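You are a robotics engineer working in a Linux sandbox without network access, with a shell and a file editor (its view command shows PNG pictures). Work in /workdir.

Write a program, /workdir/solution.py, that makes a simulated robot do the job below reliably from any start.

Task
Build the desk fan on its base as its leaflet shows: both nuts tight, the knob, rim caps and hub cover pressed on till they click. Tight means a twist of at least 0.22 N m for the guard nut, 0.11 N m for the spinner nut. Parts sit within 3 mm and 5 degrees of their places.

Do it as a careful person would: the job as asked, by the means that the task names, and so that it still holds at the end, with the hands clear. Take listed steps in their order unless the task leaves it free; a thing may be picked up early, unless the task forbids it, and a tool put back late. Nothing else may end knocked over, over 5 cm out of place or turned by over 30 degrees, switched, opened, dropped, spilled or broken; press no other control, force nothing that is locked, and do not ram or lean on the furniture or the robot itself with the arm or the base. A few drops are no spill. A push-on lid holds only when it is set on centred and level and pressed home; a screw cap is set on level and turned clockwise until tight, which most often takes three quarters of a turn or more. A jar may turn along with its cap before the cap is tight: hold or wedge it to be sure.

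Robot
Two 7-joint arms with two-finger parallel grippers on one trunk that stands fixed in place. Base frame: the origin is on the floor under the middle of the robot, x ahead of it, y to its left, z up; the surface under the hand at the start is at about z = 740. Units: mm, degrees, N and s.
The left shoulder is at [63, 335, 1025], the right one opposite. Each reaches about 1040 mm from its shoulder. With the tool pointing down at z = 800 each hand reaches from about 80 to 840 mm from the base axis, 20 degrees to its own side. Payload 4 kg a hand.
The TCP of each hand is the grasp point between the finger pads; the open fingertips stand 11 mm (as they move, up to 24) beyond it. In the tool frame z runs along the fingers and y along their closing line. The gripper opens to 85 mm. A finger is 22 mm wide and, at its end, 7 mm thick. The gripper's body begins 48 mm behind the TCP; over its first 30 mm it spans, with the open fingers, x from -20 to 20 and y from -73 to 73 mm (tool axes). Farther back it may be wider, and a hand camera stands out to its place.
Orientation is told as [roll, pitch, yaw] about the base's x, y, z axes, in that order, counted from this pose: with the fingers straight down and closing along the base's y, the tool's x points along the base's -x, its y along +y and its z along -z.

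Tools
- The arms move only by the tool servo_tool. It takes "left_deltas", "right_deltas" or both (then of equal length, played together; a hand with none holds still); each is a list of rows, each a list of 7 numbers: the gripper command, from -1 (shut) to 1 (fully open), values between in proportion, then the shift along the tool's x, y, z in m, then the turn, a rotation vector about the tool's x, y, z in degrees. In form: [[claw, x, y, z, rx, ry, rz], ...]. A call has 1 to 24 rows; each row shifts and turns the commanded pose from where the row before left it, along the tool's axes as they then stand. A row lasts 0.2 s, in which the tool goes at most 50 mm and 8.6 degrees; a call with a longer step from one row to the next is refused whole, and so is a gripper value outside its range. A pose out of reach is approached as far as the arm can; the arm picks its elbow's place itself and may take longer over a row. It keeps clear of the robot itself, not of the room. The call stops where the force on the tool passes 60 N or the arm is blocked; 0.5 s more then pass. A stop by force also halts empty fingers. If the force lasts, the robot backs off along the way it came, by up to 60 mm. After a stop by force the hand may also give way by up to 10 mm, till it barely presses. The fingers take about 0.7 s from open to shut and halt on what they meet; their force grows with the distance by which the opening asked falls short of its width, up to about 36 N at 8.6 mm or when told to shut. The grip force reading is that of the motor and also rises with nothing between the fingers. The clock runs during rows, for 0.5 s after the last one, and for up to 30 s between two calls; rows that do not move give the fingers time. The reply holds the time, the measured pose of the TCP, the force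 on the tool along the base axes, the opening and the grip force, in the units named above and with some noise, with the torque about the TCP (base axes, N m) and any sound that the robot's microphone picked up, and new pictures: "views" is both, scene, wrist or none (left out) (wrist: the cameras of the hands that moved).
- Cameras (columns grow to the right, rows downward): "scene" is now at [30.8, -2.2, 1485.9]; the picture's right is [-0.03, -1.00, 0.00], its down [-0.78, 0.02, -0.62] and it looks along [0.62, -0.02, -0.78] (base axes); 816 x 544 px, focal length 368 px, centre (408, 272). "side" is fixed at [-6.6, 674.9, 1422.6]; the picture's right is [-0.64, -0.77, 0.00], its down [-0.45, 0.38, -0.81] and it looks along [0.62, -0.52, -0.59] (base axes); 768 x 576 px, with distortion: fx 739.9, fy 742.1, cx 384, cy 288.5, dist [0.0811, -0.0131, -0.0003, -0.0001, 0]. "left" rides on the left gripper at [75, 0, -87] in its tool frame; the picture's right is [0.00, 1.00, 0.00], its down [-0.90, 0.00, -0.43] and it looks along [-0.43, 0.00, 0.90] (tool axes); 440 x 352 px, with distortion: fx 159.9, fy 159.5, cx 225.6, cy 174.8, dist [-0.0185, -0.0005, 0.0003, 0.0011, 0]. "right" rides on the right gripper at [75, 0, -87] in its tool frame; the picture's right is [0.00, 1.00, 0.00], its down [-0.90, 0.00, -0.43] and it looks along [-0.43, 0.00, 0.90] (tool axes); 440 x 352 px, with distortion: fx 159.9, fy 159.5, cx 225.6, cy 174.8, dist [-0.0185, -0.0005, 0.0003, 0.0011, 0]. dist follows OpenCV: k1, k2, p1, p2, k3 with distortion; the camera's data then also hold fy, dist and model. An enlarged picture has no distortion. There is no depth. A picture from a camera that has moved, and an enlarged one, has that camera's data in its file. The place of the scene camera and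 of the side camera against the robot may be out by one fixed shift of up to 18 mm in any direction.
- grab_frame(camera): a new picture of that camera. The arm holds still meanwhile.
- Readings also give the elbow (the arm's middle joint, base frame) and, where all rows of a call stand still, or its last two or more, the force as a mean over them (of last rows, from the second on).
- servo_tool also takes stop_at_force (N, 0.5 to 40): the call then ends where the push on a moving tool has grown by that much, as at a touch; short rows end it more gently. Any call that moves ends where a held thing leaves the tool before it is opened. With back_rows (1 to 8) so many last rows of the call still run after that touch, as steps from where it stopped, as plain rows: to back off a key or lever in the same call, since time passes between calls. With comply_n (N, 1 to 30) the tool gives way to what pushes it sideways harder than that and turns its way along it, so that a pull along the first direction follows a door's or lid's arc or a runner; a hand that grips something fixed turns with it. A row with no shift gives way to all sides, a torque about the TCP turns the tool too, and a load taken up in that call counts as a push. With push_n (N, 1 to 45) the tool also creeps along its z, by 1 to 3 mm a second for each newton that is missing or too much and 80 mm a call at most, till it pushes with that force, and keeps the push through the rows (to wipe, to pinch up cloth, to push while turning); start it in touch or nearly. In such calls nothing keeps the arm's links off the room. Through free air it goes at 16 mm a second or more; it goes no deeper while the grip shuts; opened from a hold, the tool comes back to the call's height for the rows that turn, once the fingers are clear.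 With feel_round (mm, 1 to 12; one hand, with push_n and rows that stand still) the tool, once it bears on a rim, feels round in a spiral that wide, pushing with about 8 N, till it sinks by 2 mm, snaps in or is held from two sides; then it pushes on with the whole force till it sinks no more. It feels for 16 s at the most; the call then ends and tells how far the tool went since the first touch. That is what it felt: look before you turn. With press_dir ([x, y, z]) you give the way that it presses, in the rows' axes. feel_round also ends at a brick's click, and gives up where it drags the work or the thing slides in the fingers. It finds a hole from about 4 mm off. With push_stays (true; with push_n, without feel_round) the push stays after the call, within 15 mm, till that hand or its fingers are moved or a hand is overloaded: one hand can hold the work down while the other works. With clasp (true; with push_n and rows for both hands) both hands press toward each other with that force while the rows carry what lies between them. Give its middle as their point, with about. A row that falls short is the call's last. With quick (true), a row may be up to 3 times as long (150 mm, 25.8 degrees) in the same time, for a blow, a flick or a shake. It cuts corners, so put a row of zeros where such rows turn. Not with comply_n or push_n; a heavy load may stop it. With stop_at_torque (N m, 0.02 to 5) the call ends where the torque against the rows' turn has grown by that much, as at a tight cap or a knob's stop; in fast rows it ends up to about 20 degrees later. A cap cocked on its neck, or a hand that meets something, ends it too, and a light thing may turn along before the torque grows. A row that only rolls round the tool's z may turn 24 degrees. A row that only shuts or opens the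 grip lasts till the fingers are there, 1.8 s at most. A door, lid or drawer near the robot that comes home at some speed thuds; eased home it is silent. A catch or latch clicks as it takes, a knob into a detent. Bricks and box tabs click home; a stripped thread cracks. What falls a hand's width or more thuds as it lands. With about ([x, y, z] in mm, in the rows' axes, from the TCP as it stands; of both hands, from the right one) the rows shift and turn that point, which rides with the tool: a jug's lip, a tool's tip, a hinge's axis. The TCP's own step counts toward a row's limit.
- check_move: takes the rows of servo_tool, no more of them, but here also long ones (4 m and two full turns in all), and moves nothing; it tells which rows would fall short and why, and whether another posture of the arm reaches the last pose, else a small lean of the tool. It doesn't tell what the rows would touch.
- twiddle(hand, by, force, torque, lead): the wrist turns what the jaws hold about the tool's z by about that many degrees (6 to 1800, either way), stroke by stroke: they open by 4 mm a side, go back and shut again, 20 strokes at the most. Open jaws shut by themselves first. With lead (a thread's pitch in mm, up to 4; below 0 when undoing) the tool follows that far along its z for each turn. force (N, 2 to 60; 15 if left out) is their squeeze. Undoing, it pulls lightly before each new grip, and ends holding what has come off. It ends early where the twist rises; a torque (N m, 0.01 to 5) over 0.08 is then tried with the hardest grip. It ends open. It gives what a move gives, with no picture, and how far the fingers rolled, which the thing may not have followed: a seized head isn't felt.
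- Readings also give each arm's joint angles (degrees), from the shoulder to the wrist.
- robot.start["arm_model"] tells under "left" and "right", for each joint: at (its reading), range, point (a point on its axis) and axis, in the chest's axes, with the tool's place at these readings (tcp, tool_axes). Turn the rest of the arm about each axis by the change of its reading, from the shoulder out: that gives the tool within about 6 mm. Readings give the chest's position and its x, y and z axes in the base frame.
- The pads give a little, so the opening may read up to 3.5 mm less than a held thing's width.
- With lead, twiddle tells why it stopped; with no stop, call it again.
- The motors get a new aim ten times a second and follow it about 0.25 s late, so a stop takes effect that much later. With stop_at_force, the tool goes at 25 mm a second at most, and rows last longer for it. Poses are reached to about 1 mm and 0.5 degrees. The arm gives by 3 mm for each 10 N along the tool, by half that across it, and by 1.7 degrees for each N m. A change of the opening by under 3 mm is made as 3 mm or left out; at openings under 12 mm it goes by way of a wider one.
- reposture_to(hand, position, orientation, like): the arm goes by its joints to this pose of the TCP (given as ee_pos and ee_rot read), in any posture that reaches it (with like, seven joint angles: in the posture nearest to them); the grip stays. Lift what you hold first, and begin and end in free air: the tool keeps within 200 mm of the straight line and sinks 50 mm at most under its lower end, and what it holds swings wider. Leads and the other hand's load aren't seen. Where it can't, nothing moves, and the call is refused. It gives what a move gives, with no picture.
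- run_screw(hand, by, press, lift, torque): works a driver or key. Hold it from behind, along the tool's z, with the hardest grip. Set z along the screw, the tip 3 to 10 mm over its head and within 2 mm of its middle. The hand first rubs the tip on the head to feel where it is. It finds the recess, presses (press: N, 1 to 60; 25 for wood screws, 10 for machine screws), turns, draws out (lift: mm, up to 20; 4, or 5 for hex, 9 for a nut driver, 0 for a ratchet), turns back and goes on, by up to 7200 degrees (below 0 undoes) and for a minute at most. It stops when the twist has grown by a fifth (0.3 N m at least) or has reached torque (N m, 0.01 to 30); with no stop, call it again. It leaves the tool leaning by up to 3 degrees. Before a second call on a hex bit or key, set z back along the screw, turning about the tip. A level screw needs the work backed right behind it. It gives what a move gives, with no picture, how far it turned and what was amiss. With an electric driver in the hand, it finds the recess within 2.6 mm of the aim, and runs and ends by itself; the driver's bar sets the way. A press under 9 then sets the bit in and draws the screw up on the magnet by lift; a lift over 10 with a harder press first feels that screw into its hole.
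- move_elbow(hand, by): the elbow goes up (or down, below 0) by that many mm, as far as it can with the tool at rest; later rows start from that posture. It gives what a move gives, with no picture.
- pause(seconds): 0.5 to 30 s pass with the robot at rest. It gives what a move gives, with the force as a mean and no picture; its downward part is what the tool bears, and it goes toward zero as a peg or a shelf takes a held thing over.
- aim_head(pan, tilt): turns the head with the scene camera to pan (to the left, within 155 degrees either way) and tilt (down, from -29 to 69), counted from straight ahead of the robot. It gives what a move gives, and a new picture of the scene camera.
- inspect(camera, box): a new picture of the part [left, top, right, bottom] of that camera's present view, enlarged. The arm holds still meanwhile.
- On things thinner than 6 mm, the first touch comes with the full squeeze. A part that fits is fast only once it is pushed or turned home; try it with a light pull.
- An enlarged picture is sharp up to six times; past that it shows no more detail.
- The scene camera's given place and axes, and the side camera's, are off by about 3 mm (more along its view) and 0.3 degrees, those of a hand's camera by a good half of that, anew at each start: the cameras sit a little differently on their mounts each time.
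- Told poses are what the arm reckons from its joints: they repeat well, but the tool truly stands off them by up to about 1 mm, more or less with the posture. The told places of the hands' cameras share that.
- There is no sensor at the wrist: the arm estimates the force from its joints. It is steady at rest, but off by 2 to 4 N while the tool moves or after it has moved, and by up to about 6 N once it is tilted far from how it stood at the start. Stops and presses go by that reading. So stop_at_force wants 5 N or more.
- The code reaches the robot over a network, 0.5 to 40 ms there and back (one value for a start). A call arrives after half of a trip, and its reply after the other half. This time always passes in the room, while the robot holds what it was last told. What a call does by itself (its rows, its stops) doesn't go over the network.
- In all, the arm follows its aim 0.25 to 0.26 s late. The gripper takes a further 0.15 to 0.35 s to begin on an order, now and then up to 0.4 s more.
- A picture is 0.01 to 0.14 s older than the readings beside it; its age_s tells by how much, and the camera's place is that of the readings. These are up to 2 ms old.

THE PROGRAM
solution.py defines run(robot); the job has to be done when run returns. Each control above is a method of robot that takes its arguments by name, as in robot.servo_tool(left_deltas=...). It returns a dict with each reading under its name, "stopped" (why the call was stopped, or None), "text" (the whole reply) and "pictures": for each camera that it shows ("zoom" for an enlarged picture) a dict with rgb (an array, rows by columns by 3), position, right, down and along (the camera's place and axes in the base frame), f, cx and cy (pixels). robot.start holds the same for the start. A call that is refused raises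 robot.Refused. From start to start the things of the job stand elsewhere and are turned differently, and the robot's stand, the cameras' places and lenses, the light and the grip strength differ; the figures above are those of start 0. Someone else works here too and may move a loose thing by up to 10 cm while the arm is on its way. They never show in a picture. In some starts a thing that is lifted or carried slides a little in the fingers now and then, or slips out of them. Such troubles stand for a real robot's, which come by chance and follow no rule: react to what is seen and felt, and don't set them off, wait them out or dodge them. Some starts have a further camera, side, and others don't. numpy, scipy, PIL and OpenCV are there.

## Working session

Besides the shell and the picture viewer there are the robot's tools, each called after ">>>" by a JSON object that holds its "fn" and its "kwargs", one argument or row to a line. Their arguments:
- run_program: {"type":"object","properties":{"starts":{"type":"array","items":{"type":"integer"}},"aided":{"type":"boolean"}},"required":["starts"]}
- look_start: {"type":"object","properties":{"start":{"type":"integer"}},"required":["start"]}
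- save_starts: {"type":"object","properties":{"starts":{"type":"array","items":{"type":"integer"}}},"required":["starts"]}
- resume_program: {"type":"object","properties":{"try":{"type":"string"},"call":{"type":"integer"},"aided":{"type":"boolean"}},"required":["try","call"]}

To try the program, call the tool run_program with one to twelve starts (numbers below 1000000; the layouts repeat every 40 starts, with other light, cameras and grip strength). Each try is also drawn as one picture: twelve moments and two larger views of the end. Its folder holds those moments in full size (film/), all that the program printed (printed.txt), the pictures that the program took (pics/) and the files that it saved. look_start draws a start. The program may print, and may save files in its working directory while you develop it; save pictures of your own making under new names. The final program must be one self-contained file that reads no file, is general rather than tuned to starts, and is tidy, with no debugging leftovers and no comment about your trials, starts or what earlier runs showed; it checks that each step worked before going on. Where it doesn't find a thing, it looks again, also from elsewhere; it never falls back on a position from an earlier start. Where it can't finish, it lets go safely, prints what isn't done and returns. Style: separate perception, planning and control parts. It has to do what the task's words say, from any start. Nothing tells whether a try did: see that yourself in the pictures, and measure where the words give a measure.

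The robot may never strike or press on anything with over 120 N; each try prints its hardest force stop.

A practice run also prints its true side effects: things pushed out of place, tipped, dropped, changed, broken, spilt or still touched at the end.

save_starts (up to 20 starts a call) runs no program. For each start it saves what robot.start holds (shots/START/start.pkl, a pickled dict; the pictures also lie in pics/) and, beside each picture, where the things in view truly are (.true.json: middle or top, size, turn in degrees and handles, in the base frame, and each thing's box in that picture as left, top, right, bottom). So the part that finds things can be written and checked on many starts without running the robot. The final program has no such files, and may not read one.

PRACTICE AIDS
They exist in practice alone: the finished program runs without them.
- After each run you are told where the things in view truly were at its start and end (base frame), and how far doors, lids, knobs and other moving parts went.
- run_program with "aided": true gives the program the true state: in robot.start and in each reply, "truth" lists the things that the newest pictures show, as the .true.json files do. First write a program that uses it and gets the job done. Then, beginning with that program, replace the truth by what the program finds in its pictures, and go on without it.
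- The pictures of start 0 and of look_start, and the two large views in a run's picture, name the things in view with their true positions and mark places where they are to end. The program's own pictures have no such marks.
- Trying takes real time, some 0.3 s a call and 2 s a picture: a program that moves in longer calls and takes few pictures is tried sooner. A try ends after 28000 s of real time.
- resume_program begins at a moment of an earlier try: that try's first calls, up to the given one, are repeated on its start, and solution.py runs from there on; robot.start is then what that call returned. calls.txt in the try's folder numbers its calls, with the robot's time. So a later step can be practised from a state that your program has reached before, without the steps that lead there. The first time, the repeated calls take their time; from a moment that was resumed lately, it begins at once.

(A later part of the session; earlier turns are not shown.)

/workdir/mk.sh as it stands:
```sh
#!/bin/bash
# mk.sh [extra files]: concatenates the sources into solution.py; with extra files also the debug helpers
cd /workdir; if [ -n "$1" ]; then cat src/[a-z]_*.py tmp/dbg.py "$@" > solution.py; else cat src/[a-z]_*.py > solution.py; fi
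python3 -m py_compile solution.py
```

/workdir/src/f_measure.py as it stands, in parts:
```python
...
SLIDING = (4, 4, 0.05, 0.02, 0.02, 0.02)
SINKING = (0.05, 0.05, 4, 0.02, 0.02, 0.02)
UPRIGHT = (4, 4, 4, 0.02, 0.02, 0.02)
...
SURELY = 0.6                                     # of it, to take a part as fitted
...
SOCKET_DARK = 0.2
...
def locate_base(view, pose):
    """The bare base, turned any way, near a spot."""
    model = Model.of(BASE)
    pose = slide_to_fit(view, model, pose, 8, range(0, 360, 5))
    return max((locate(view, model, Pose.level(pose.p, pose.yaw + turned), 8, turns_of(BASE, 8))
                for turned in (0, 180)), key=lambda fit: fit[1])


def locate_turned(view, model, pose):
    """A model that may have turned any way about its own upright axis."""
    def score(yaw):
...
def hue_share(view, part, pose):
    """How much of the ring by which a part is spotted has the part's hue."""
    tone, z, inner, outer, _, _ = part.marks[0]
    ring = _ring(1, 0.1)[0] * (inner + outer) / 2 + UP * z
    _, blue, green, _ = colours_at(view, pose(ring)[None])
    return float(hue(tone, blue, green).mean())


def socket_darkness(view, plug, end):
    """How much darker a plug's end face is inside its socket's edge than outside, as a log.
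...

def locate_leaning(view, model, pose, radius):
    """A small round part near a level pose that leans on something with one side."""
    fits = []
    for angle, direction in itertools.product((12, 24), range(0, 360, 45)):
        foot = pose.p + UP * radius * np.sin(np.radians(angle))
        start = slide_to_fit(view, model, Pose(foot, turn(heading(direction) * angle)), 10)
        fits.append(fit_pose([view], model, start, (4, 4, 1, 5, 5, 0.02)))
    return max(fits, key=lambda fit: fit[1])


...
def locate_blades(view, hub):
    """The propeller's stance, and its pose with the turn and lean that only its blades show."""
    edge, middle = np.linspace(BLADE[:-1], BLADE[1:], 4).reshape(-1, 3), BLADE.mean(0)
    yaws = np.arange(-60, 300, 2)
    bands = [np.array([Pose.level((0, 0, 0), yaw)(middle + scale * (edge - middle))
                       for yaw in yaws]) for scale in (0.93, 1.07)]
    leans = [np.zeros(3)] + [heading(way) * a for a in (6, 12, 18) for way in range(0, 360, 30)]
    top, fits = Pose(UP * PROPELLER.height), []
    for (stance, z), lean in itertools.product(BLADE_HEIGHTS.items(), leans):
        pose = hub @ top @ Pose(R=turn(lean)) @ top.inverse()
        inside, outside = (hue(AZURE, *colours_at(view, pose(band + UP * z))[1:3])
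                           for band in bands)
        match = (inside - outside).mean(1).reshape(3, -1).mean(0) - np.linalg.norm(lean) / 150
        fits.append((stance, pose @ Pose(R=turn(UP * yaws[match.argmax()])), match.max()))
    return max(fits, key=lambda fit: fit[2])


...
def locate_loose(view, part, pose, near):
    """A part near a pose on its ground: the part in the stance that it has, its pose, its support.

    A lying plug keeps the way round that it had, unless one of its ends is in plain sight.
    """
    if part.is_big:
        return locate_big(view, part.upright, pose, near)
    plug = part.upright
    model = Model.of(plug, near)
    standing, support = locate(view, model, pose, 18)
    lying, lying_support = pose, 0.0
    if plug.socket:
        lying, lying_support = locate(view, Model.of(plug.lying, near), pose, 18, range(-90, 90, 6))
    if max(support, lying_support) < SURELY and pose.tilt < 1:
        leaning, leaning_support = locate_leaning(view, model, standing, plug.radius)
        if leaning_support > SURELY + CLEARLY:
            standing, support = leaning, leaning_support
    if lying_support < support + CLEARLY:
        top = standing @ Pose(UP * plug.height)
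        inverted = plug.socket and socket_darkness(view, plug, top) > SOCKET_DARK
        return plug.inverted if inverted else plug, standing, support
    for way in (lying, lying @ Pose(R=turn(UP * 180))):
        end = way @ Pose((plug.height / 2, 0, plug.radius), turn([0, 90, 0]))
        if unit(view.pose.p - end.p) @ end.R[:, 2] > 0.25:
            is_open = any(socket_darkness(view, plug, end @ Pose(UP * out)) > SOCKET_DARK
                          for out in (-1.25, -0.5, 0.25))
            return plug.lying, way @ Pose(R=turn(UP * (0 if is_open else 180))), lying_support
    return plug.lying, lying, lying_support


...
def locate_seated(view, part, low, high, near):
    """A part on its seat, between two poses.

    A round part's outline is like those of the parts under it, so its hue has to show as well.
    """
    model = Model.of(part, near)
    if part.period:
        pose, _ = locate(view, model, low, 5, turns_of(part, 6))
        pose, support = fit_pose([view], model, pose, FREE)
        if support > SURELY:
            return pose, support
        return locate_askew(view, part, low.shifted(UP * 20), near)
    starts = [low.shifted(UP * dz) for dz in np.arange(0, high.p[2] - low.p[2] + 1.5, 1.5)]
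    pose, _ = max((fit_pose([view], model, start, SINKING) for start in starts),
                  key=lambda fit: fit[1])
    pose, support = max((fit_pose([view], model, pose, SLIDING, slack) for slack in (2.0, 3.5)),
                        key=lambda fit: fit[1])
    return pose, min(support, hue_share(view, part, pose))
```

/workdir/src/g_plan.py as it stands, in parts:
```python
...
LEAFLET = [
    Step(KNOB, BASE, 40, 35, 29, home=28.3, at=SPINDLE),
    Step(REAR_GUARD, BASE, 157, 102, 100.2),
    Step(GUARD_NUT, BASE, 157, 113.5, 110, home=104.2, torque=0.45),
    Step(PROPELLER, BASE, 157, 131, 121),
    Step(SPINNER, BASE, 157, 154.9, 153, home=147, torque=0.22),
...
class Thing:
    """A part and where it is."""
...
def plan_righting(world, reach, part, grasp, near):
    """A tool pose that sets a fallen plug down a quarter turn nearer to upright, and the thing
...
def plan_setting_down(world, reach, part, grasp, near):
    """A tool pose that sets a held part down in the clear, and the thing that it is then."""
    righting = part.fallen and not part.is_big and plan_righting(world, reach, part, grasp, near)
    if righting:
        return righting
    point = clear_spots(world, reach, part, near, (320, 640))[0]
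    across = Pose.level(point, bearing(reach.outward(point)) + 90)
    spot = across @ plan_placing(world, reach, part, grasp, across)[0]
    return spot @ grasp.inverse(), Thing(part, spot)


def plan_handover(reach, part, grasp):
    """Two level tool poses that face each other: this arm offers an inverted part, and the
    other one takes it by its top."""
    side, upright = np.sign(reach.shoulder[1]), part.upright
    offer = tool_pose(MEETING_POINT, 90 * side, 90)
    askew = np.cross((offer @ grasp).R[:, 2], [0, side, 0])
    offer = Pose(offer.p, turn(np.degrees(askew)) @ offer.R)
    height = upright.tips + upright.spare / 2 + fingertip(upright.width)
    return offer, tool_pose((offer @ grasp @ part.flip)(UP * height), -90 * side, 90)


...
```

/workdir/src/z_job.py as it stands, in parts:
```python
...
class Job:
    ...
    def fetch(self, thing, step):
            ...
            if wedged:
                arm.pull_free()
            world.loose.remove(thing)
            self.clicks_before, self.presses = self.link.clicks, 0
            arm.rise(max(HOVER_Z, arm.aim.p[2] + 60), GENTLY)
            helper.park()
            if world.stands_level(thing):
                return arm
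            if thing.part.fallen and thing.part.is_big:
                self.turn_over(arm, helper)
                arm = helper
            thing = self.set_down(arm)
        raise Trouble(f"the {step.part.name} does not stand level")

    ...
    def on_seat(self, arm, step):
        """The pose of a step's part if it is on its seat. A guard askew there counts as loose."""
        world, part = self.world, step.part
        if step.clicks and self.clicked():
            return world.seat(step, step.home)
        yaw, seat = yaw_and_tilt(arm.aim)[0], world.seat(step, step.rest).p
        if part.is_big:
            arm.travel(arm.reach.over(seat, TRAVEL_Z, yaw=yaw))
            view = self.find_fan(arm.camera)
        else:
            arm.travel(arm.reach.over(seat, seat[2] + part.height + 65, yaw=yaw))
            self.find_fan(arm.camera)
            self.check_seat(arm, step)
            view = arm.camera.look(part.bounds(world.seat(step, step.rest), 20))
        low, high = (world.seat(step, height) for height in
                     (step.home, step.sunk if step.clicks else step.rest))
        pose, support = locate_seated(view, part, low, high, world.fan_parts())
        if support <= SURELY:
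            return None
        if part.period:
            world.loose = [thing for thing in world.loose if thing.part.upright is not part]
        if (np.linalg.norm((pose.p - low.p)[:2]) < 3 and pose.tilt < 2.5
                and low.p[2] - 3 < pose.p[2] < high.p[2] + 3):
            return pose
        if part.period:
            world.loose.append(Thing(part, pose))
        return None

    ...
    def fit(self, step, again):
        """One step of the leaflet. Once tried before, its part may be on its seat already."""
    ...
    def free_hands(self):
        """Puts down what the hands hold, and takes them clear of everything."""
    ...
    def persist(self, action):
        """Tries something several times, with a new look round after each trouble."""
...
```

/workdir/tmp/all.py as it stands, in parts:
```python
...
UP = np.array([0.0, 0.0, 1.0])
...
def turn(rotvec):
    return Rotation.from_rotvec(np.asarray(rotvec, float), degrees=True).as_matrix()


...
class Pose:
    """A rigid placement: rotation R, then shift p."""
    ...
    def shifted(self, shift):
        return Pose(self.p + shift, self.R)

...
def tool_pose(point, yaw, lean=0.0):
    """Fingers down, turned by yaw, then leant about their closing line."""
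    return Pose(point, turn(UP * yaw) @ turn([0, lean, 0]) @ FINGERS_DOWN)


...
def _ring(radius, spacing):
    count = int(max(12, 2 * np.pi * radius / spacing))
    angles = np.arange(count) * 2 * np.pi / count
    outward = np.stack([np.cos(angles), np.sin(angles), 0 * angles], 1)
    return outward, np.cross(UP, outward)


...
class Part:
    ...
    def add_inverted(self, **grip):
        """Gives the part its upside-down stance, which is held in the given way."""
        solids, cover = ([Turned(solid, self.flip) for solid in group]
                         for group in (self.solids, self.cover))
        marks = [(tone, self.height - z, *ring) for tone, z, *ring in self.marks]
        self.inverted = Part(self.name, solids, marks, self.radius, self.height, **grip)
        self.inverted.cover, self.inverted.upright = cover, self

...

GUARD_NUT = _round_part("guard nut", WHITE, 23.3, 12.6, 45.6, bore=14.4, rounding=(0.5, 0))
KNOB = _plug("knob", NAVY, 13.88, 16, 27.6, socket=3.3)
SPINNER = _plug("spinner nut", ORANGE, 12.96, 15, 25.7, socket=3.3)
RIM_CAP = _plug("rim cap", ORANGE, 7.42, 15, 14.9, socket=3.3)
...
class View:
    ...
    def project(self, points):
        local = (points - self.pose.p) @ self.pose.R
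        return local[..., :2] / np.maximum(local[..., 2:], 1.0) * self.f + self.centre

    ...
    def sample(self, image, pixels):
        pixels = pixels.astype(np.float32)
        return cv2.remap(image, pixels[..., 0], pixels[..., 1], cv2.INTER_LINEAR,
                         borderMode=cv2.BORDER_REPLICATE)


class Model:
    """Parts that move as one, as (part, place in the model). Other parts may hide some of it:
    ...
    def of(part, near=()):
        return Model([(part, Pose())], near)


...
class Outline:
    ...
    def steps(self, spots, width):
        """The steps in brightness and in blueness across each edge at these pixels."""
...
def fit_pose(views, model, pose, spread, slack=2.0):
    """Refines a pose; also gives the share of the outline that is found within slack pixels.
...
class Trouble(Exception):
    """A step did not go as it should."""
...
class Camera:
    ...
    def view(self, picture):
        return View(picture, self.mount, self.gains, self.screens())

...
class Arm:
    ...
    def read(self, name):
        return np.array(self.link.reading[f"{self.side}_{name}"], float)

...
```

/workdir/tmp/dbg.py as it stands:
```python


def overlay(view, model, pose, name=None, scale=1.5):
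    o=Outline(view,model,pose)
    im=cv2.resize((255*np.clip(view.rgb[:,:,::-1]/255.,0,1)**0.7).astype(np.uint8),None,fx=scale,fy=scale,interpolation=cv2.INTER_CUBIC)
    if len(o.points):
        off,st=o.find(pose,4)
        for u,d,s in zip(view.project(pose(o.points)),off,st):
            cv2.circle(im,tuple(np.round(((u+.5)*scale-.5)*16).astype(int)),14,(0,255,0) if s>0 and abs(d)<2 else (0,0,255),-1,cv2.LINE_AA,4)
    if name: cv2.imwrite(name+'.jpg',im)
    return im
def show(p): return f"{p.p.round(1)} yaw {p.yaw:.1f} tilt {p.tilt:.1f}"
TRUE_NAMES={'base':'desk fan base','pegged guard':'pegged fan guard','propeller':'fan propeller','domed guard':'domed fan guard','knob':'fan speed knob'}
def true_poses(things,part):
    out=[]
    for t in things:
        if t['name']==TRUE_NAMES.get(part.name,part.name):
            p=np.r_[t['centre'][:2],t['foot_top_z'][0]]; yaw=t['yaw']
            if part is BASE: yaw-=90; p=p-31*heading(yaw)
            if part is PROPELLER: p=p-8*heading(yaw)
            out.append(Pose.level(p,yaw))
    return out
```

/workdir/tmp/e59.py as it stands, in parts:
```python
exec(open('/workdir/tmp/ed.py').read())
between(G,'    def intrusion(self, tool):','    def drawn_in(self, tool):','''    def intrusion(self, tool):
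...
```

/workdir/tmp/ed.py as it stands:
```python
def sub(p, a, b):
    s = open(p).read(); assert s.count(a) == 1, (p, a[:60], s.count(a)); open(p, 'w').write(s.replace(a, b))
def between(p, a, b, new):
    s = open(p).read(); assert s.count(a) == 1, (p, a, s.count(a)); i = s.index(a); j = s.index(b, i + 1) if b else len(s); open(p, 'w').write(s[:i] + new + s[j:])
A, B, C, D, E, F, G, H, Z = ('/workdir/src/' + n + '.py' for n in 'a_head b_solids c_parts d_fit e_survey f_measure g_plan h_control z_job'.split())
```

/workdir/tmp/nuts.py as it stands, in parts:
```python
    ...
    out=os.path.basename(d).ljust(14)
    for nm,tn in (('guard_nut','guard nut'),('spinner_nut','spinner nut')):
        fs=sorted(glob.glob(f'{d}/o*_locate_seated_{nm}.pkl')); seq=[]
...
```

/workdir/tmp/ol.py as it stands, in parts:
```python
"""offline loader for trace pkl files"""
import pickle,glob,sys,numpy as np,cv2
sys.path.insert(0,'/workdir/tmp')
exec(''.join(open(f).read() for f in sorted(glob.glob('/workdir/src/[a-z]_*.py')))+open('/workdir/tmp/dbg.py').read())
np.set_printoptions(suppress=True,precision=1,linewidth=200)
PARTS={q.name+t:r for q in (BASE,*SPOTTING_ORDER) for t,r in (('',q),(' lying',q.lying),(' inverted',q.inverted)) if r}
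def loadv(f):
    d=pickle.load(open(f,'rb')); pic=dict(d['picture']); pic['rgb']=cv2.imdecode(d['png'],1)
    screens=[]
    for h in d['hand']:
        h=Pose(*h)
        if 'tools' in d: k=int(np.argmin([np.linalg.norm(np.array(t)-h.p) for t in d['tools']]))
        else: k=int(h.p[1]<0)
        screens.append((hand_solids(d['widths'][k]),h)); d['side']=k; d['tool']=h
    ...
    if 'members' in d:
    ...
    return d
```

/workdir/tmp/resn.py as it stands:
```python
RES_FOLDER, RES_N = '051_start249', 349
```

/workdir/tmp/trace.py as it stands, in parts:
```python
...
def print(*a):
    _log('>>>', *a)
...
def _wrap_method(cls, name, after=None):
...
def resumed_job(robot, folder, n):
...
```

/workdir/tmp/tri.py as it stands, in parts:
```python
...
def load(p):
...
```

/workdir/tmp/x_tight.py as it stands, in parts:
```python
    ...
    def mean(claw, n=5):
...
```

View /workdir/tmp/n1.png

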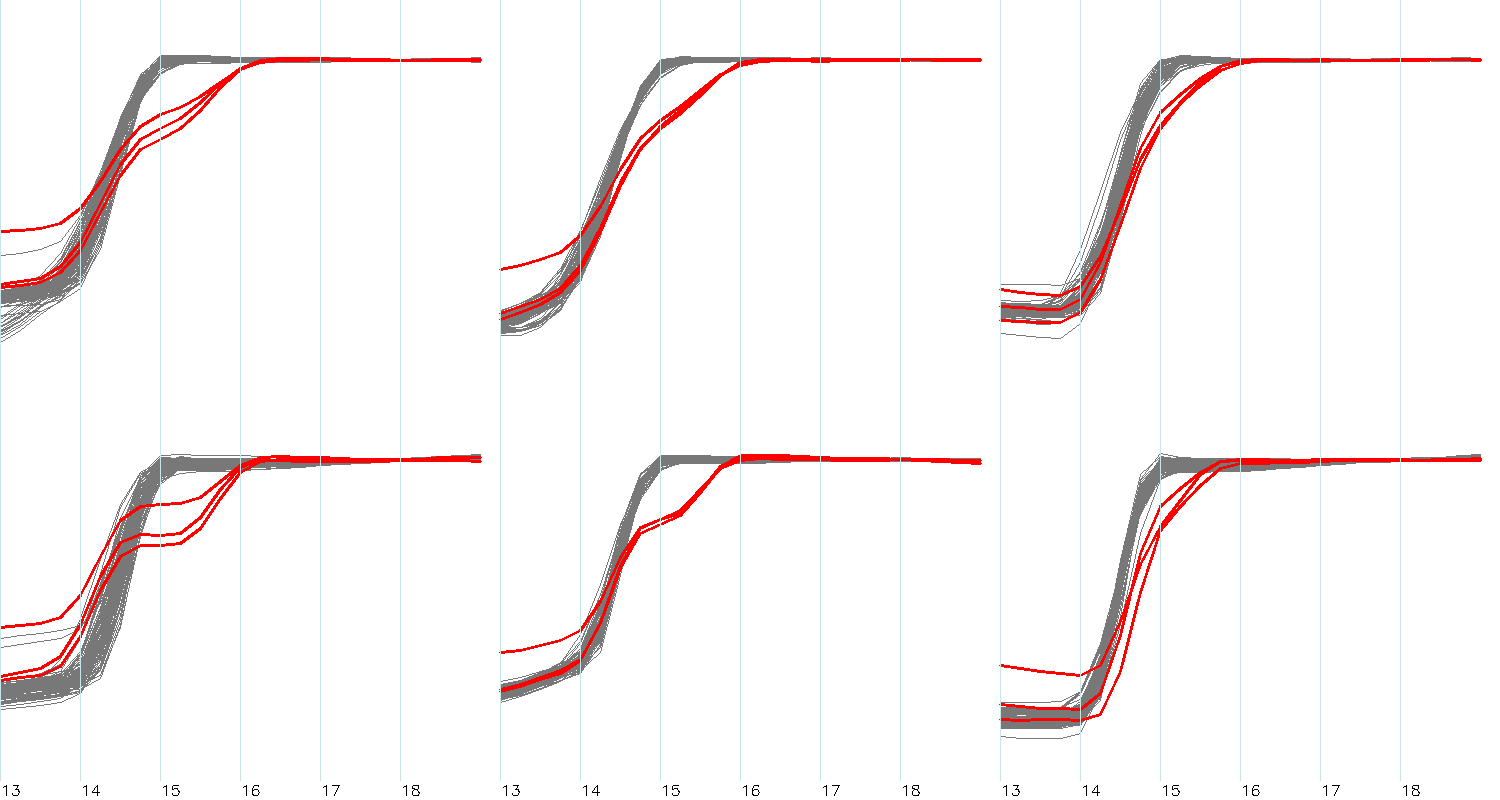

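```bash
cd /workdir; cp -r src bak/src_068; cat > tmp/e61.py <<'E'
exec(open('tmp/ed.py').read())
sub(C,"""rounding=(0.5, 0))
""","""rounding=(0.5, 0))
GUARD_NUT.add_inverted(width=45.6)
""")
sub(F,'''def locate_leaning(''','''def shows_chamfer(view, face):
    """Whether a face of the guard nut has the chamfer round its bore, as only its foot has."""
    ring = _ring(1, 0.1)[0][None]
    inner, outer = (view.sample(view.cues, view.project(face(ring * radius)))[..., 0]
                    for radius in (15.25, 17.0))
    return np.median(inner / outer) < 0.93


def locate_leaning(''')
sub(F,'''        inverted = plug.socket and socket_darkness(view, plug, top) > SOCKET_DARK
''','''        inverted = (shows_chamfer(view, top) if plug is GUARD_NUT
                    else socket_darkness(view, plug, top) > SOCKET_DARK)
''')
sub(F,'''                        key=lambda fit: fit[1])
    return pose, min(support, hue_share(view, part, pose))
''','''                        key=lambda fit: fit[1])
    if support <= SURELY and part is GUARD_NUT:
        pose, support = locate_leaning(view, model, low, part.radius)
    return pose, min(support, hue_share(view, part, pose))
''')
sub(F,'''    """A part on its seat, between two poses.
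''','''    """A part on its seat, between two poses. A guard or the guard nut may also lie askew there.
''')
sub(G,"righting = part.fallen and not part.is_big and plan_righting(world, reach, part, grasp, near)",
      "is_fallen_plug = part.fallen and part.upright.socket\n    righting = is_fallen_plug and plan_righting(world, reach, part, grasp, near)")
sub(G,'''    other one takes it by its top."""''','''    other one takes it by its top. On a small part the two pairs of fingers cross."""''')
sub(G,'''    return offer, tool_pose((offer @ grasp @ part.flip)(UP * height), -90 * side, 90)
''','''    grip = tool_pose((offer @ grasp @ part.flip)(UP * height), -90 * side, 90)
    return offer, grip if part.is_big else grip @ Pose(R=turn(UP * 90 * side))
''')
sub(Z,"if thing.part.fallen and thing.part.is_big:","if thing.part.fallen and not thing.part.upright.socket:")
sub(Z,'''A guard askew there counts as loose."""''','''One askew there counts as loose."""''')
sub(Z,'''        if part.period:
            world.loose = [thing for thing in world.loose if thing.part.upright is not part]
        if (np.linalg.norm((pose.p - low.p)[:2]) < 3 and pose.tilt < 2.5
                and low.p[2] - 3 < pose.p[2] < high.p[2] + 3):
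            return pose
        if part.period:
            world.loose.append(Thing(part, pose))
        return None
''','''        seated = (np.linalg.norm((pose.p - low.p)[:2]) < 3 and pose.tilt < 2.5
                  and low.p[2] - 3 < pose.p[2] < high.p[2] + 3)
        if part.period or pose.tilt > 8:
            world.loose = [thing for thing in world.loose if thing.part.upright is not part]
            world.loose += [] if seated else [Thing(part, pose)]
        return pose if seated else None
''')
E
python3 tmp/e61.py; cat > tmp/n2.py <<'E'
exec(open('/workdir/tmp/ol.py').read())
import re,os,time
med=[]
for f,tilt,s,dist,p in pickle.load(open('tmp/n1.pkl','rb')):
    rs=np.arange(13,19.01,0.25); med.append((round(float(np.median(p[rs==15.25][0]/p[rs==17][0])),3),tilt))
print(sorted(med)[:14])
for f in sorted(glob.glob('runs/0[3-6]*_start*/o*_locate_seated_guard_nut.pkl')):
    t=os.path.dirname(f)+'/trace.txt'; key=os.path.basename(f)[:-4]
    line=[l for l in open(t) if key in l]
    try: d=loadv(f)
    except Exception as e: continue
    if d['support']>0.6 or not line: continue
    low=d['start']; t0=time.time()
    pose,s=locate_seated(d['view'],GUARD_NUT,low,low.shifted(UP*5.8),d['near'])
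    print(f[5:24],'was %.2f'%d['support'],'now %.2f'%s,(pose.p-low.p).round(1),'tilt %.0f'%pose.tilt,line[0].split('err')[-1].strip()[:50],'%.1fs'%(time.time()-t0))
E
python3 tmp/n2.py
```

```text
[(0.805, 180), (0.836, 180), (0.845, 180), (0.85, 180), (0.861, 180), (0.866, 180), (0.979, 0), (0.983, 0), (0.985, 0), (0.985, 0), (0.986, 0), (0.986, 0), (0.986, 0), (0.988, 0)]
033_start16/o036_lo was 0.23 now 0.16 [-3.7  3.   3.2] tilt 13 [-232.9 -393.5  104.6] cpu 0.1 0.5s
033_start19/o039_lo was 0.21 now 0.09 [0.5 0.7 4.1] tilt 10 [-244.8 -352.4  105.7] cpu 0.1 0.5s
033_start19/o047_lo was 0.22 now 0.25 [-3.  -1.5  4.4] tilt 11 [-126.1 -132.5  111.6] TRUETILT 17 cpu 0.1 0.5s
033_start19/o055_lo was 0.22 now 0.11 [1.4 1.4 9.2] tilt 20 [-126.  -132.6  111.4] TRUETILT 17 cpu 0.1 0.5s
033_start19/o063_lo was 0.19 now 0.24 [-3.1 -2.4  3.8] tilt 12 [-126.2 -132.5  112.8] TRUETILT 17 cpu 0.1 0.5s
033_start19/o071_lo was 0.23 now 0.16 [-3.  -3.8  3. ] tilt 12 [-126.1 -132.8  111.4] TRUETILT 17 cpu 0.1 0.5s
033_start19/o079_lo was 0.24 now 0.22 [-3.1 -2.8  3. ] tilt 12 [-126.5 -132.8  110.7] TRUETILT 17 cpu 0.1 0.5s
033_start19/o087_lo was 0.22 now 0.19 [-2.9 -3.5  4.1] tilt 12 [-125.9 -132.3  112. ] TRUETILT 17 cpu 0.1 0.4s
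033_start21/o054_lo was 0.19 now 0.15 [-0.1  4.7  7.6] tilt 25 [-176.8 -427.5  103.9] cpu 0.1 0.5s
033_start23/o029_lo was 0.23 now 0.25 [ 0.7 -4.9  9.8] tilt 22 [-192.2 -400.   105.3] cpu 0.1 0.5s
045_start168/o028_l was 0.22 now 0.20 [-6.3  4.7  7. ] tilt 15 [-304.2 -282.2  100. ] cpu 0.1 0.5s
045_start171/o028_l was 0.23 now 0.07 [ 3.  -8.5  8.7] tilt 23 [-158.7 -339.1  100.1] cpu 0.1 0.5s
045_start172/o028_l was 0.24 now 0.22 [-7.1  3.9  6.5] tilt 15 [-216.1 -320.9  101.4] cpu 0.1 0.5s
068_start104/o029_l was 0.30 now 0.88 [2.5 3.3 9.3] tilt 24 [-4.5 -4.5  6.3] TRUETILT 24 cpu 0.1 0.5s
068_start104/o035_l was 0.30 now 0.90 [2.5 3.2 9.4] tilt 24 [-4.5 -4.2  6.4] TRUETILT 24 cpu 0.2 0.5s
068_start104/o041_l was 0.29 now 0.89 [2.5 3.3 9.2] tilt 24 [-4.7 -4.   6.4] TRUETILT 24 cpu 0.1 0.5s
068_start104/o047_l was 0.29 now 0.88 [2.5 3.3 9.1] tilt 23 [-4.5 -4.2  6.3] TRUETILT 24 cpu 0.1 0.5s
068_start104/o053_l was 0.29 now 0.89 [2.4 3.3 9.3] tilt 24 [-4.7 -4.1  6.4] TRUETILT 24 cpu 0.2 0.5s
068_start104/o059_l was 0.29 now 0.89 [2.4 3.3 9.3] tilt 24 [-4.4 -4.   6.4] TRUETILT 24 cpu 0.1 0.5s
068_start104/o065_l was 0.31 now 0.91 [2.4 3.3 9.4] tilt 24 [-4.6 -3.9  6.6] TRUETILT 24 cpu 0.2 0.5s
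068_start113/o029_l was 0.06 now 0.27 [-8.  -3.3 12.7] tilt 28 [-165.6 -361.2  100.8] TRUETILT 180 cpu 0.2 0.5s
068_start113/o039_l was 0.06 now 0.24 [-9.5 -4.4  3.8] tilt 11 [  48.4 -203.5  104.7] TRUETILT 180 cpu 0.2 0.5s
068_start126/o041_l was 0.11 now 0.08 [0.3 0.  7.5] tilt 28 [-268.4 -383.7  106.1] cpu 0.1 0.5s
068_start142/o035_l was 0.06 now 0.31 [-7.4 -6.4 11.7] tilt 28 [-46.  -67.6 116.9] TRUETILT 129 cpu 0.1 0.5s
068_start142/o041_l was 0.06 now 0.30 [-7.6 -6.3 11.5] tilt 28 [-46.3 -67.5 117.2] TRUETILT 129 cpu 0.1 0.5s
068_start142/o048_l was 0.06 now 0.29 [-7.4 -6.1 11.9] tilt 28 [-45.9 -67.7 117.3] TRUETILT 129 cpu 0.2 0.5s
068_start142/o054_l was 0.06 now 0.06 [-3.7  0.1  2.7] tilt 12 [-46.3 -67.5 117.3] TRUETILT 129 cpu 0.1 0.5s
068_start142/o060_l was 0.06 now 0.07 [ 0.  -3.9  2.8] tilt 10 [-46.4 -67.5 117.2] TRUETILT 129 cpu 0.2 0.5s
068_start142/o066_l was 0.06 now 0.06 [1.3 0.1 8.6] tilt 24 [-46.7 -67.6 117.3] TRUETILT 129 cpu 0.2 0.5s
068_start142/o072_l was 0.06 now 0.06 [-3.7  0.1  2.6] tilt 12 [-46.1 -67.5 117.4] TRUETILT 129 cpu 0.2 0.5s
068_start97/o029_lo was 0.06 now 0.33 [-6.6 -7.1 12.8] tilt 28 [-185.9 -241.3  101.9] TRUETILT 180 cpu 0.1 0.5s
```

```bash
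cd /workdir; cat > tmp/n3.py <<'E'
exec(open('/workdir/tmp/ol.py').read())
import re,os,time
STEP={s.part.name.replace(' ','_'):s for s in LEAFLET}
res={}
for name in ('guard_nut','spinner_nut'):
  step=STEP[name]; part=step.part; out=[]
  for f in sorted(glob.glob(f'runs/0[4-6]*_start*/o*_locate_seated_{name}.pkl')):
    t=os.path.dirname(f)+'/trace.txt'; key=os.path.basename(f)[:-4]
    line=[l for l in open(t) if key in l]
    if not line or 'err [' not in line[0] or 'TRUETILT' in line[0]: continue
    err=np.array(line[0].split('err [')[1].split(']')[0].split(),float)
    if np.abs(err).max()>8: continue
    d=loadv(f); low=d['start']; true_z=d['fit'].p[2]-err[2]; v=d['view']; model=Model.of(part,d['near'])
    starts=[low.shifted(UP*dz) for dz in np.arange(0,step.rest-step.home+1.5,1.5)]
    a,_=max((fit_pose([v],model,s,SINKING) for s in starts),key=lambda f:f[1])
    a,sa=max((fit_pose([v],model,a,SLIDING,sl) for sl in (2.0,3.5)),key=lambda f:f[1])
    b,sb=fit_pose([v],model,a,UPRIGHT)
    c,sc=fit_pose([v],model,a,(1,1,4,.02,.02,.02))
    out.append((f[5:24],a.p[2]-true_z,b.p[2]-true_z,c.p[2]-true_z,sa,sb,sc,true_z-740))
  e=np.array([o[1:4] for o in out]); print(name,len(e),'mean',e.mean(0).round(2),'sd',[round(x,2) for x in e.std(0)],'min',e.min(0),'max',e.max(0))
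  for o in out:
    if max(map(abs,o[1:4]))>2: print('  ',o[0],np.round(o[1:4],1),[round(x,2) for x in o[4:]])
E
python3 tmp/n3.py
```

```text
guard_nut 139 mean [0.6 0.1 0.1] sd [np.float64(0.73), np.float64(0.55), np.float64(0.55)] min [-0.8 -0.9 -0.9] max [3.3 1.9 1.9]
   045_start166/o031_l [2.3 0.4 0.4] [0.87, 0.68, 0.69, np.float64(103.99)]
   045_start168/o038_l [2.1 1.3 1.3] [0.83, 0.65, 0.65, np.float64(103.99)]
   068_start90/o041_lo [2.5 0.2 0.2] [0.95, 0.94, 0.94, np.float64(110.0)]
   068_start90/o044_lo [3.3 0.  0. ] [0.89, 0.92, 0.91, np.float64(103.97)]
   068_start90/o054_lo [3.3 0.2 0.2] [0.91, 0.93, 0.92, np.float64(103.97)]
spinner_nut 125 mean [0.3 0.9 0.9] sd [np.float64(0.66), np.float64(0.36), np.float64(0.35)] min [-1.3 -0.2 -0.2] max [2.3 1.8 1.6]
   045_start166/o047_l [2.3 1.4 1.4] [0.97, 0.89, 0.88, np.float64(146.97)]
```

```bash
cd /workdir; cat > tmp/n3.py <<'E'
exec(open('/workdir/tmp/ol.py').read())
import re,os,time
np.set_printoptions(precision=2)
STEP={s.part.name.replace(' ','_'):s for s in LEAFLET}
for name in ('guard_nut','spinner_nut','propeller','rim_cap','hub_cover','knob'):
  step=STEP[name]; part=step.part; out=[]
  for f in sorted(glob.glob(f'runs/0[3-6]*_start*/o*_locate_seated_{name}.pkl')):
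    t=os.path.dirname(f)+'/trace.txt'; key=os.path.basename(f)[:-4]
    line=[l for l in open(t) if key in l]
    if not line or 'err [' not in line[0] or 'TRUETILT' in line[0]: continue
    err=np.array(line[0].split('err [')[1].split(']')[0].split(),float)
    if np.abs(err).max()>8: continue
    try: d=loadv(f)
    except Exception: continue
    low=d['start']; true=d['fit'].p-err; v=d['view']; model=Model.of(part,d['near'])
    starts=[low.shifted(UP*dz) for dz in np.arange(0,(step.sunk if step.clicks else step.rest)-step.home+1.5,1.5)]
    a,_=max((fit_pose([v],model,s,SINKING) for s in starts),key=lambda f:f[1])
    a,sa=max((fit_pose([v],model,a,SLIDING,sl) for sl in (2.0,3.5)),key=lambda f:f[1])
    b,sb=fit_pose([v],model,a,UPRIGHT)
    out.append((f[5:24],a.p[2]-true[2],b.p[2]-true[2],np.linalg.norm((a.p-true)[:2]),np.linalg.norm((b.p-true)[:2]),np.linalg.norm((a.p-low.p)[:2]),np.linalg.norm((b.p-low.p)[:2])))
  if not out: continue
  e=np.array([o[1:] for o in out]); print(name,len(e),'\n  mean',e.mean(0),'\n  min ',e.min(0),'\n  max ',e.max(0))
E
python3 tmp/n3.py
```

```text
guard_nut 151 
  mean [0.6  0.11 1.03 0.99 0.26 0.49] 
  min  [-0.84 -0.93  0.17  0.1   0.03  0.03] 
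  max  [3.34 1.95 4.53 4.27 1.27 1.62]
spinner_nut 135 
  mean [0.33 0.91 1.32 1.29 0.24 0.51] 
  min  [-1.26 -0.23  0.13  0.1   0.01  0.03] 
  max  [2.28 1.83 4.4  5.25 0.85 1.44]
propeller 91 
  mean [-0.02 -1.56  1.45  1.72  0.57  1.09] 
  min  [-3.35 -3.36  0.03  0.11  0.05  0.24] 
  max  [1.76 0.4  7.75 8.61 6.41 6.48]
rim_cap 12 
  mean [-0.03 -0.99  1.34  1.04  0.55  0.78] 
  min  [-1.96 -1.79  0.2   0.29  0.06  0.21] 
  max  [ 2.88 -0.38  2.51  3.05  2.34  1.44]
hub_cover 1 
  mean [ 1.11 -0.69  0.99  0.39  0.51  0.92] 
  min  [ 1.11 -0.69  0.99  0.39  0.51  0.92] 
  max  [ 1.11 -0.69  0.99  0.39  0.51  0.92]
knob 3 
  mean [0.37 0.27 1.46 1.44 0.31 0.44] 
  min  [-0.02  0.07  1.08  0.95  0.22  0.37] 
  max  [0.72 0.45 2.16 2.08 0.36 0.56]
```

```bash
cd /workdir; python3 - <<'E'
exec(open('tmp/ed.py').read())
sub(F,'''    if support <= SURELY and part is GUARD_NUT:
''','''    if part is GUARD_NUT and support > SURELY:
        pose, _ = fit_pose([view], model, pose, UPRIGHT)
    elif part is GUARD_NUT:
''')
E
cat tmp/res.py tmp/resn.py; grep -n "def resumed_job" -A32 tmp/trace.py; ls runs/068_start97/state* runs/068_start104/state* | head -20
```

```text
def run(robot):
    job = resumed_job(robot, RES_FOLDER, RES_N)
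    try:
        while job.steps:
            job.clicks_before, job.presses = job.link.clicks, 0
            job.persist(lambda again: job.fit(job.steps[0], again))
            print(f"Fitted the {job.steps.pop(0).part.name}.")
    except Trouble:
        print("Not done")
    job.free_hands()
RES_FOLDER, RES_N = '051_start249', 349
113:def resumed_job(robot, folder, n):
114-    import gzip; st = pickle.load(gzip.open(f'/workdir/runs/{folder}/state_{n}.pkl.gz', 'rb'))
115-    parts = _PARTS; P = lambda t: None if t is None else Pose(*t)
116-    job = Job(_Shim(robot, st['start'])); w = job.world
117-    job.link.reading.update(robot.start); job.link.clicks = st['clicks']; _T['link'] = job.link; _T['calls'] = n
118-    job.steps = job.steps[len(job.steps) - st['steps']:]; vars(job).update(st['job']); job.head.whole = st['whole']
119-    w.fan = P(st['fan']); w.built = [(parts[q], P(l)) for q, l in st['built']]; w.loose = [Thing(parts[q], P(l)) for q, l in st['loose']]
120-    if st['table']: w.table = Table.__new__(Table); vars(w.table).update(st['table'])
121-    for c, (m, g) in zip((job.head, job.arms[0].camera, job.arms[1].camera), st['cams']): c.mount, c.gains = P(m), g
122-    for a, (aim, claw, held, grasp) in zip(job.arms, st['arms']): a.aim, a.claw, a.held, a.grasp = P(aim), claw, parts.get(held), P(grasp)
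123-    return job
runs/068_start104/state_105.pkl.gz
runs/068_start104/state_116.pkl.gz
runs/068_start104/state_164.pkl.gz
runs/068_start104/state_213.pkl.gz
runs/068_start104/state_262.pkl.gz
runs/068_start104/state_311.pkl.gz
runs/068_start104/state_362.pkl.gz
runs/068_start104/state_412.pkl.gz
runs/068_start104/state_461.pkl.gz
runs/068_start104/state_56.pkl.gz
runs/068_start104/state_83.pkl.gz
runs/068_start97/state_108.pkl.gz
runs/068_start97/state_118.pkl.gz
runs/068_start97/state_177.pkl.gz
runs/068_start97/state_220.pkl.gz
runs/068_start97/state_265.pkl.gz
runs/068_start97/state_310.pkl.gz
runs/068_start97/state_356.pkl.gz
runs/068_start97/state_402.pkl.gz
runs/068_start97/state_447.pkl.gz
```

```bash
cd /workdir; cat > tmp/res.py <<'E'

_wrap_method(Job, 'turn_over', lambda s, r, a, b: print('turned over', b.held.name))
def run(robot):
    job = resumed_job(robot, RES_FOLDER, RES_N)
    def first(again):
        if not again and not first.done:
            first.done = True; raise Trouble('resumed')
        return job.fit(job.steps[0], again)
    first.done = False
    try:
        for _ in range(RES_STEPS):
            job.clicks_before, job.presses = job.link.clicks, 0
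            job.persist(first)
            print(f"Fitted the {job.steps.pop(0).part.name}.")
    except Trouble:
        print("Not done")
    job.free_hands()
E
echo "RES_FOLDER, RES_N, RES_STEPS = '068_start97', 118, 1" > tmp/resn.py; ./mk.sh tmp/trace.py tmp/res.py tmp/resn.py
```

```text
(no output)
```

>>> {"fn": "resume_program", "kwargs": {
  "try": "068_start97",
  "call": 118,
  "aided": true
}}

```text
start 97: the program ran to its end; ended at 472 s after 101 calls; force stops 0; side effects: none; picture: runs/069_start97/film.png
truly, at the start (base frame, mm): desk fan base middle [573.0, -75.0, 818.0], turned -96.0 degrees; pegged fan guard middle [641.0, 135.0, 770.0], turned -90.0 degrees; fan propeller middle [552.0, -323.0, 757.0], turned -92.0 degrees; domed fan guard middle [645.0, -476.0, 767.0], turned -92.0 degrees; guard nut middle [696.0, 275.0, 750.0], turned -90.0 degrees; spinner nut middle [626.0, 275.0, 751.0], turned -90.0 degrees; rim cap middle [509.0, 220.0, 751.0], turned -90.0 degrees; rim cap middle [509.0, 170.0, 751.0], turned -90.0 degrees; rim cap middle [509.0, 120.0, 751.0], turned -90.0 degrees; rim cap middle [509.0, 70.0, 751.0], turned -90.0 degrees; hub cover middle [524.0, -510.0, 752.0], turned 180.0 degrees; fan speed knob middle [557.0, 408.0, 748.0], turned 21.0 degrees; fan nuts tray middle [611.0, 175.0, 745.0], turned -90.0 degrees
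truly, at the end (base frame, mm): desk fan base middle [404.0, -106.0, 818.0], turned -96.0 degrees; pegged fan guard middle [435.0, -109.0, 866.0], turned -96.0 degrees; fan propeller middle [552.0, -323.0, 757.0], turned -92.0 degrees; domed fan guard middle [645.0, -476.0, 767.0], turned -92.0 degrees; guard nut middle [435.0, -109.0, 851.0], turned 11.0 degrees; spinner nut middle [626.0, 275.0, 751.0], turned -90.0 degrees; rim cap middle [509.0, 220.0, 751.0], turned -90.0 degrees; rim cap middle [509.0, 170.0, 751.0], turned -90.0 degrees; rim cap middle [509.0, 120.0, 751.0], turned -90.0 degrees; rim cap middle [509.0, 70.0, 751.0], turned -90.0 degrees; hub cover middle [524.0, -510.0, 752.0], turned 180.0 degrees; fan speed knob middle [330.0, -99.0, 776.0], turned -44.0 degrees; fan blade tray middle [604.0, -402.0, 745.0], turned -92.0 degrees
Trouble: resumed.
turned over
```

```bash
cd /workdir; grep -v "locate_base\|STATE" runs/069_start97/trace.txt | cut -c1-190; echo "RES_FOLDER, RES_N, RES_STEPS = '068_start104', 116, 1" > tmp/resn.py; ./mk.sh tmp/trace.py tmp/res.py tmp/resn.py
```

```text
[ 199.8 #118] >>> Trouble: resumed.
[ 199.8 #118] free_hands
[ 204.4 #121]    (move repeated) left [ 400.  480. 1090.] [ 0.4 -0.1  0.5] [-29.   8.  -6.  89.   1.  82.   0.]
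[ 205.2 #122] survey
[ 206.2 #125]    loose [('domed guard', [642.0, -478.0]), ('propeller', [550.0, -318.0]), ('hub cover', [520.0, -510.0]), ('guard nut', [622.0, 132.0]), ('spinner nut', [626.0, 276.0]), ('ri
[ 206.2 #125]    true  [('guard nut', [620.0, 131.0, 750.0], 180)]
[ 210.1 #127]    o003_locate_turned_base [ 434.2 -109.5  740. ] yaw 174.6 tilt 0.0 s 1.07 moved [-0. -0.  0.] err [ 0.4 -1.8  0. ] yaw -0.4 cpu 3.1
[ 215.2 #131]    o006_locate_seated_guard_nut [ 427.8 -116.2  856.4] yaw -3.1 tilt 26.9 s 0.30 moved [-6.9 -7.2 12.2] err [-192.2 -247.2  112.4] TRUETILT 180 cpu 0.4
[ 219.8 #133] take left guard nut 
[ 224.2 #135]    (move repeated) left [622. 132. 985.] [ 0.3  0.  -0.2] [ 10.  44. -21.  54.  14.  84.  -8.]
[ 224.2 #136]    o007_locate_loose_guard_nut_inverted [620.4 131.8 744. ] yaw 1.8 tilt 0.0 s 0.90 moved [-1.6 -0.2 -0. ] err [ 0.4  0.8 -0. ] TRUETILT 180 cpu 0.0
[ 227.7 #138]    o008_locate_loose_guard_nut_inverted [620.8 131.8 744. ] yaw 3.4 tilt 0.0 s 0.96 moved [ 0.3 -0.  -0. ] err [ 0.8  0.8 -0. ] TRUETILT 180 cpu 0.0
[ 232.9 #140]    lowered left touch False at [-0.5  0.3 -0.4] F [ 0.7 -2.6 -0.4] foot 
[ 234.5 #141]    gripped [620.3 132.1 768.4] [  0.1   0.  163.5] w 45.2 wrist 15 grasp [ 0.5  0.  24.4]
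[ 266.3 #153]    right_elbow left [ 401.5  479.9 1090.5] [-31.   8.  -8.  89.   1.  82.   0.]
[ 266.3 #153] >>> turned over guard nut
[ 266.3 #153] set_down right
[ 277.1 #156]    servo_tool right touch  | p [641.2 -59.6 768.6] F [-0.7 -0.1  1.2] w 45.2
[ 277.1 #156]    lowered right touch True at [0.5 0.1 7.2] F [-0.7 -0.1  1.2] foot [640.5 -59.9   1.2]
[ 279.7 #158]    set down as guard nut [640. -60. 740.] [  -0.1    0.3 -155.1] [ 32.  58.  18.  58. -17.  66.   9.]
[ 279.7 #158] take right guard nut 
[ 281.5 #160]    o009_locate_loose_guard_nut [639.6 -60.7 740. ] yaw -157.9 tilt 0.0 s 0.80 moved [-0.4 -0.7 -0. ] err [-0.4 -0.7 -0. ] cpu 0.0
[ 284.9 #162]    o010_locate_loose_guard_nut [640.1 -60.7 740. ] yaw -155.4 tilt 0.0 s 0.93 moved [ 0.5  0.  -0. ] err [ 0.1 -0.7 -0. ] cpu 0.0
[ 290.3 #164]    lowered right touch False at [-0.5  0.6 -0.3] F [-0.7 -0.5  0.3] foot 
[ 292.1 #165]    gripped [639.6 -60.2 764.3] [   0.2    0.  -157.8] w 44.9 wrist 7 grasp [ 0.3  0.  24.3]
[ 294.3 #166] put_on right guard nut
[ 299.5 #171]    o012_locate_held_guard_nut [ 433.6 -109.6  918.8] yaw -158.6 tilt 0.1 s 0.77 moved [ 0.2 -0.5  0. ] err [-0.4 -0.6 -0.2] cpu 0.0
[ 299.5 #171]       free [ 0.  -0.   0.1] tilt 0.7 s 0.81
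[ 306.2 #174]    servo_tool right touch  | p [ 433.7 -108.7  874.5] F [-1.4  0.   1.4] w 44.9
[ 306.2 #174]    lowered right touch True at [-0.8 -0.1  3.2] F [-1.4  0.   1.4] foot [ 434.2 -109.   110.2]
[ 309.5 #176] steady left
[ 314.7 #179]    right_elbow right [ 399.4 -480.7 1088.8] [-3.  8. 25. 90. -3. 82.  4.]
[ 318.2 #181] bear_on left  
[ 332.2 #185]    servo_tool left touch  | p [341.4 -40.1 787.2] F [-0.4 -1.8 -1.7] w 0.0
[ 332.2 #185]    lowered left touch True at [-0.4 -0.3  7.3] F [-0.4 -1.8 -1.7] foot 
[ 338.7 #191]    o017_locate_seated_guard_nut [ 434.4 -109.1  850.4] yaw 174.5 tilt 0.0 s 0.93 moved [-0.4  0.3  6.2] err [ 0.4 -1.1  0.4] cpu 0.1
[ 338.7 #191] screw right guard nut 
[ 348.8 #194]    lowered right touch False at [-0.4  0.4 -0.1] F [-0.2 -0.7  1.2] foot 
[ 357.3 #195]    stroke [ 434.4 -109.1  872.8] wrist 69 F [-0.7 -0.8  0.8] helperF [-0.6  0.6 13.7]
[ 365.4 #196]    stroke [ 435.  -109.6  872.2] wrist 70 F [ 0.1 -1.  -0.4] helperF [-0.5  1.4 13.7]
[ 374.1 #197]    stroke [ 434.5 -109.4  872.2] wrist 70 F [-0.1 -0.6 -0.3] helperF [-0.8  2.4 16.3]
[ 382.3 #198]    stroke [ 434.7 -109.5  871.4] wrist 70 F [-0.3 -1.1 -0.1] helperF [-0.3  0.2 15.6]
[ 390.2 #199]    stroke [ 434.9 -109.5  870.1] wrist 69 F [-0.2  0.2  0.3] helperF [-0.4 -0.4 14.4]
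[ 398.4 #200]    stroke [ 435.  -109.6  869.8] wrist 69 F [ 0.  -0.5  0.9] helperF [-0.8  0.5 15.9]
[ 406.3 #201]    stroke [ 434.8 -109.6  869. ] wrist 69 F [-0.6 -0.3  0.2] helperF [-0.7  0.7 15.5]
[ 414.2 #202]    stroke [ 435.1 -109.3  868.3] wrist 68 F [-0.5 -0.2  0.1] helperF [-0.6  0.2 15.5]
[ 433.6 #203]    twiddle right the twist at the wrist rose to the torque asked for  | p [ 433.7 -109.5  868.1] F [-0.1 -1.4  0.5] w 66.3 222.0 3
[ 446.1 #204]    twiddle right the twist at the wrist rose to the torque asked for  | p [ 434.1 -109.2  868.8] F [-0.4 -1.3  1.3] w 66.3 1.0 2
[ 449.9 #210]    o020_locate_seated_guard_nut [ 435.  -109.9  844.6] yaw 174.6 tilt 0.0 s 0.94 moved [-0.7  0.7  0.4] err [-0.  -0.9  0.6] cpu 0.1
[ 454.4 #212] >>> Fitted the guard nut.
[ 454.4 #212] free_hands
[ 461.0 #216]    (move repeated) left [341.5 -40.2 985. ] [ 1.   0.1 -0.9] [-27.  59. -92. 121.  53.  26. 101.]
[ 471.7 #219]    right_elbow left [ 399.3  479.2 1088.7] [-34.   9. -12.  89.   2.  82.  -1.]
```

>>> {"fn": "resume_program", "kwargs": {
  "try": "068_start104",
  "call": 116,
  "aided": true
}}

```text
start 104: the program ran to its end; ended at 417 s after 88 calls; force stops 0; side effects: none; picture: runs/070_start104/film.png
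truly, at the start (base frame, mm): desk fan base middle [671.0, -86.0, 818.0], turned -87.0 degrees; pegged fan guard middle [691.0, 135.0, 770.0], turned -90.0 degrees; fan propeller middle [451.0, -230.0, 753.0], turned -151.0 degrees; domed fan guard middle [716.0, -458.0, 767.0], turned 175.0 degrees; guard nut middle [746.0, 275.0, 750.0], turned -90.0 degrees; spinner nut middle [676.0, 275.0, 751.0], turned -90.0 degrees; rim cap middle [559.0, 220.0, 751.0], turned -90.0 degrees; rim cap middle [559.0, 170.0, 751.0], turned -90.0 degrees; rim cap middle [559.0, 120.0, 751.0], turned -90.0 degrees; rim cap middle [559.0, 70.0, 751.0], turned -90.0 degrees; hub cover middle [770.0, -273.0, 752.0], turned 139.0 degrees; fan speed knob middle [517.0, 367.0, 748.0], turned 154.0 degrees; fan blade tray middle [661.0, -384.0, 745.0], turned -92.0 degrees; fan nuts tray middle [661.0, 175.0, 745.0], turned -90.0 degrees; desk fan leaflet middle [923.0, -362.0, 873.0], turned -90.0 degrees
truly, at the end (base frame, mm): desk fan base middle [383.0, -46.0, 818.0], turned -86.0 degrees; pegged fan guard middle [414.0, -44.0, 866.0], turned -86.0 degrees; fan propeller middle [451.0, -230.0, 753.0], turned -151.0 degrees; domed fan guard middle [716.0, -458.0, 767.0], turned 175.0 degrees; guard nut middle [414.0, -44.0, 851.0], turned -128.0 degrees; spinner nut middle [676.0, 275.0, 751.0], turned -90.0 degrees; rim cap middle [559.0, 220.0, 751.0], turned -90.0 degrees; rim cap middle [559.0, 170.0, 751.0], turned -90.0 degrees; rim cap middle [559.0, 120.0, 751.0], turned -90.0 degrees; rim cap middle [559.0, 70.0, 751.0], turned -90.0 degrees; hub cover middle [770.0, -273.0, 752.0], turned 139.0 degrees; fan speed knob middle [309.0, -51.0, 776.0], turned 109.0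 degrees; stock card middle [140.0, -717.0, 851.0], turned -176.0 degrees; fan blade tray middle [661.0, -384.0, 745.0], turned -92.0 degrees
Trouble: resumed.
```

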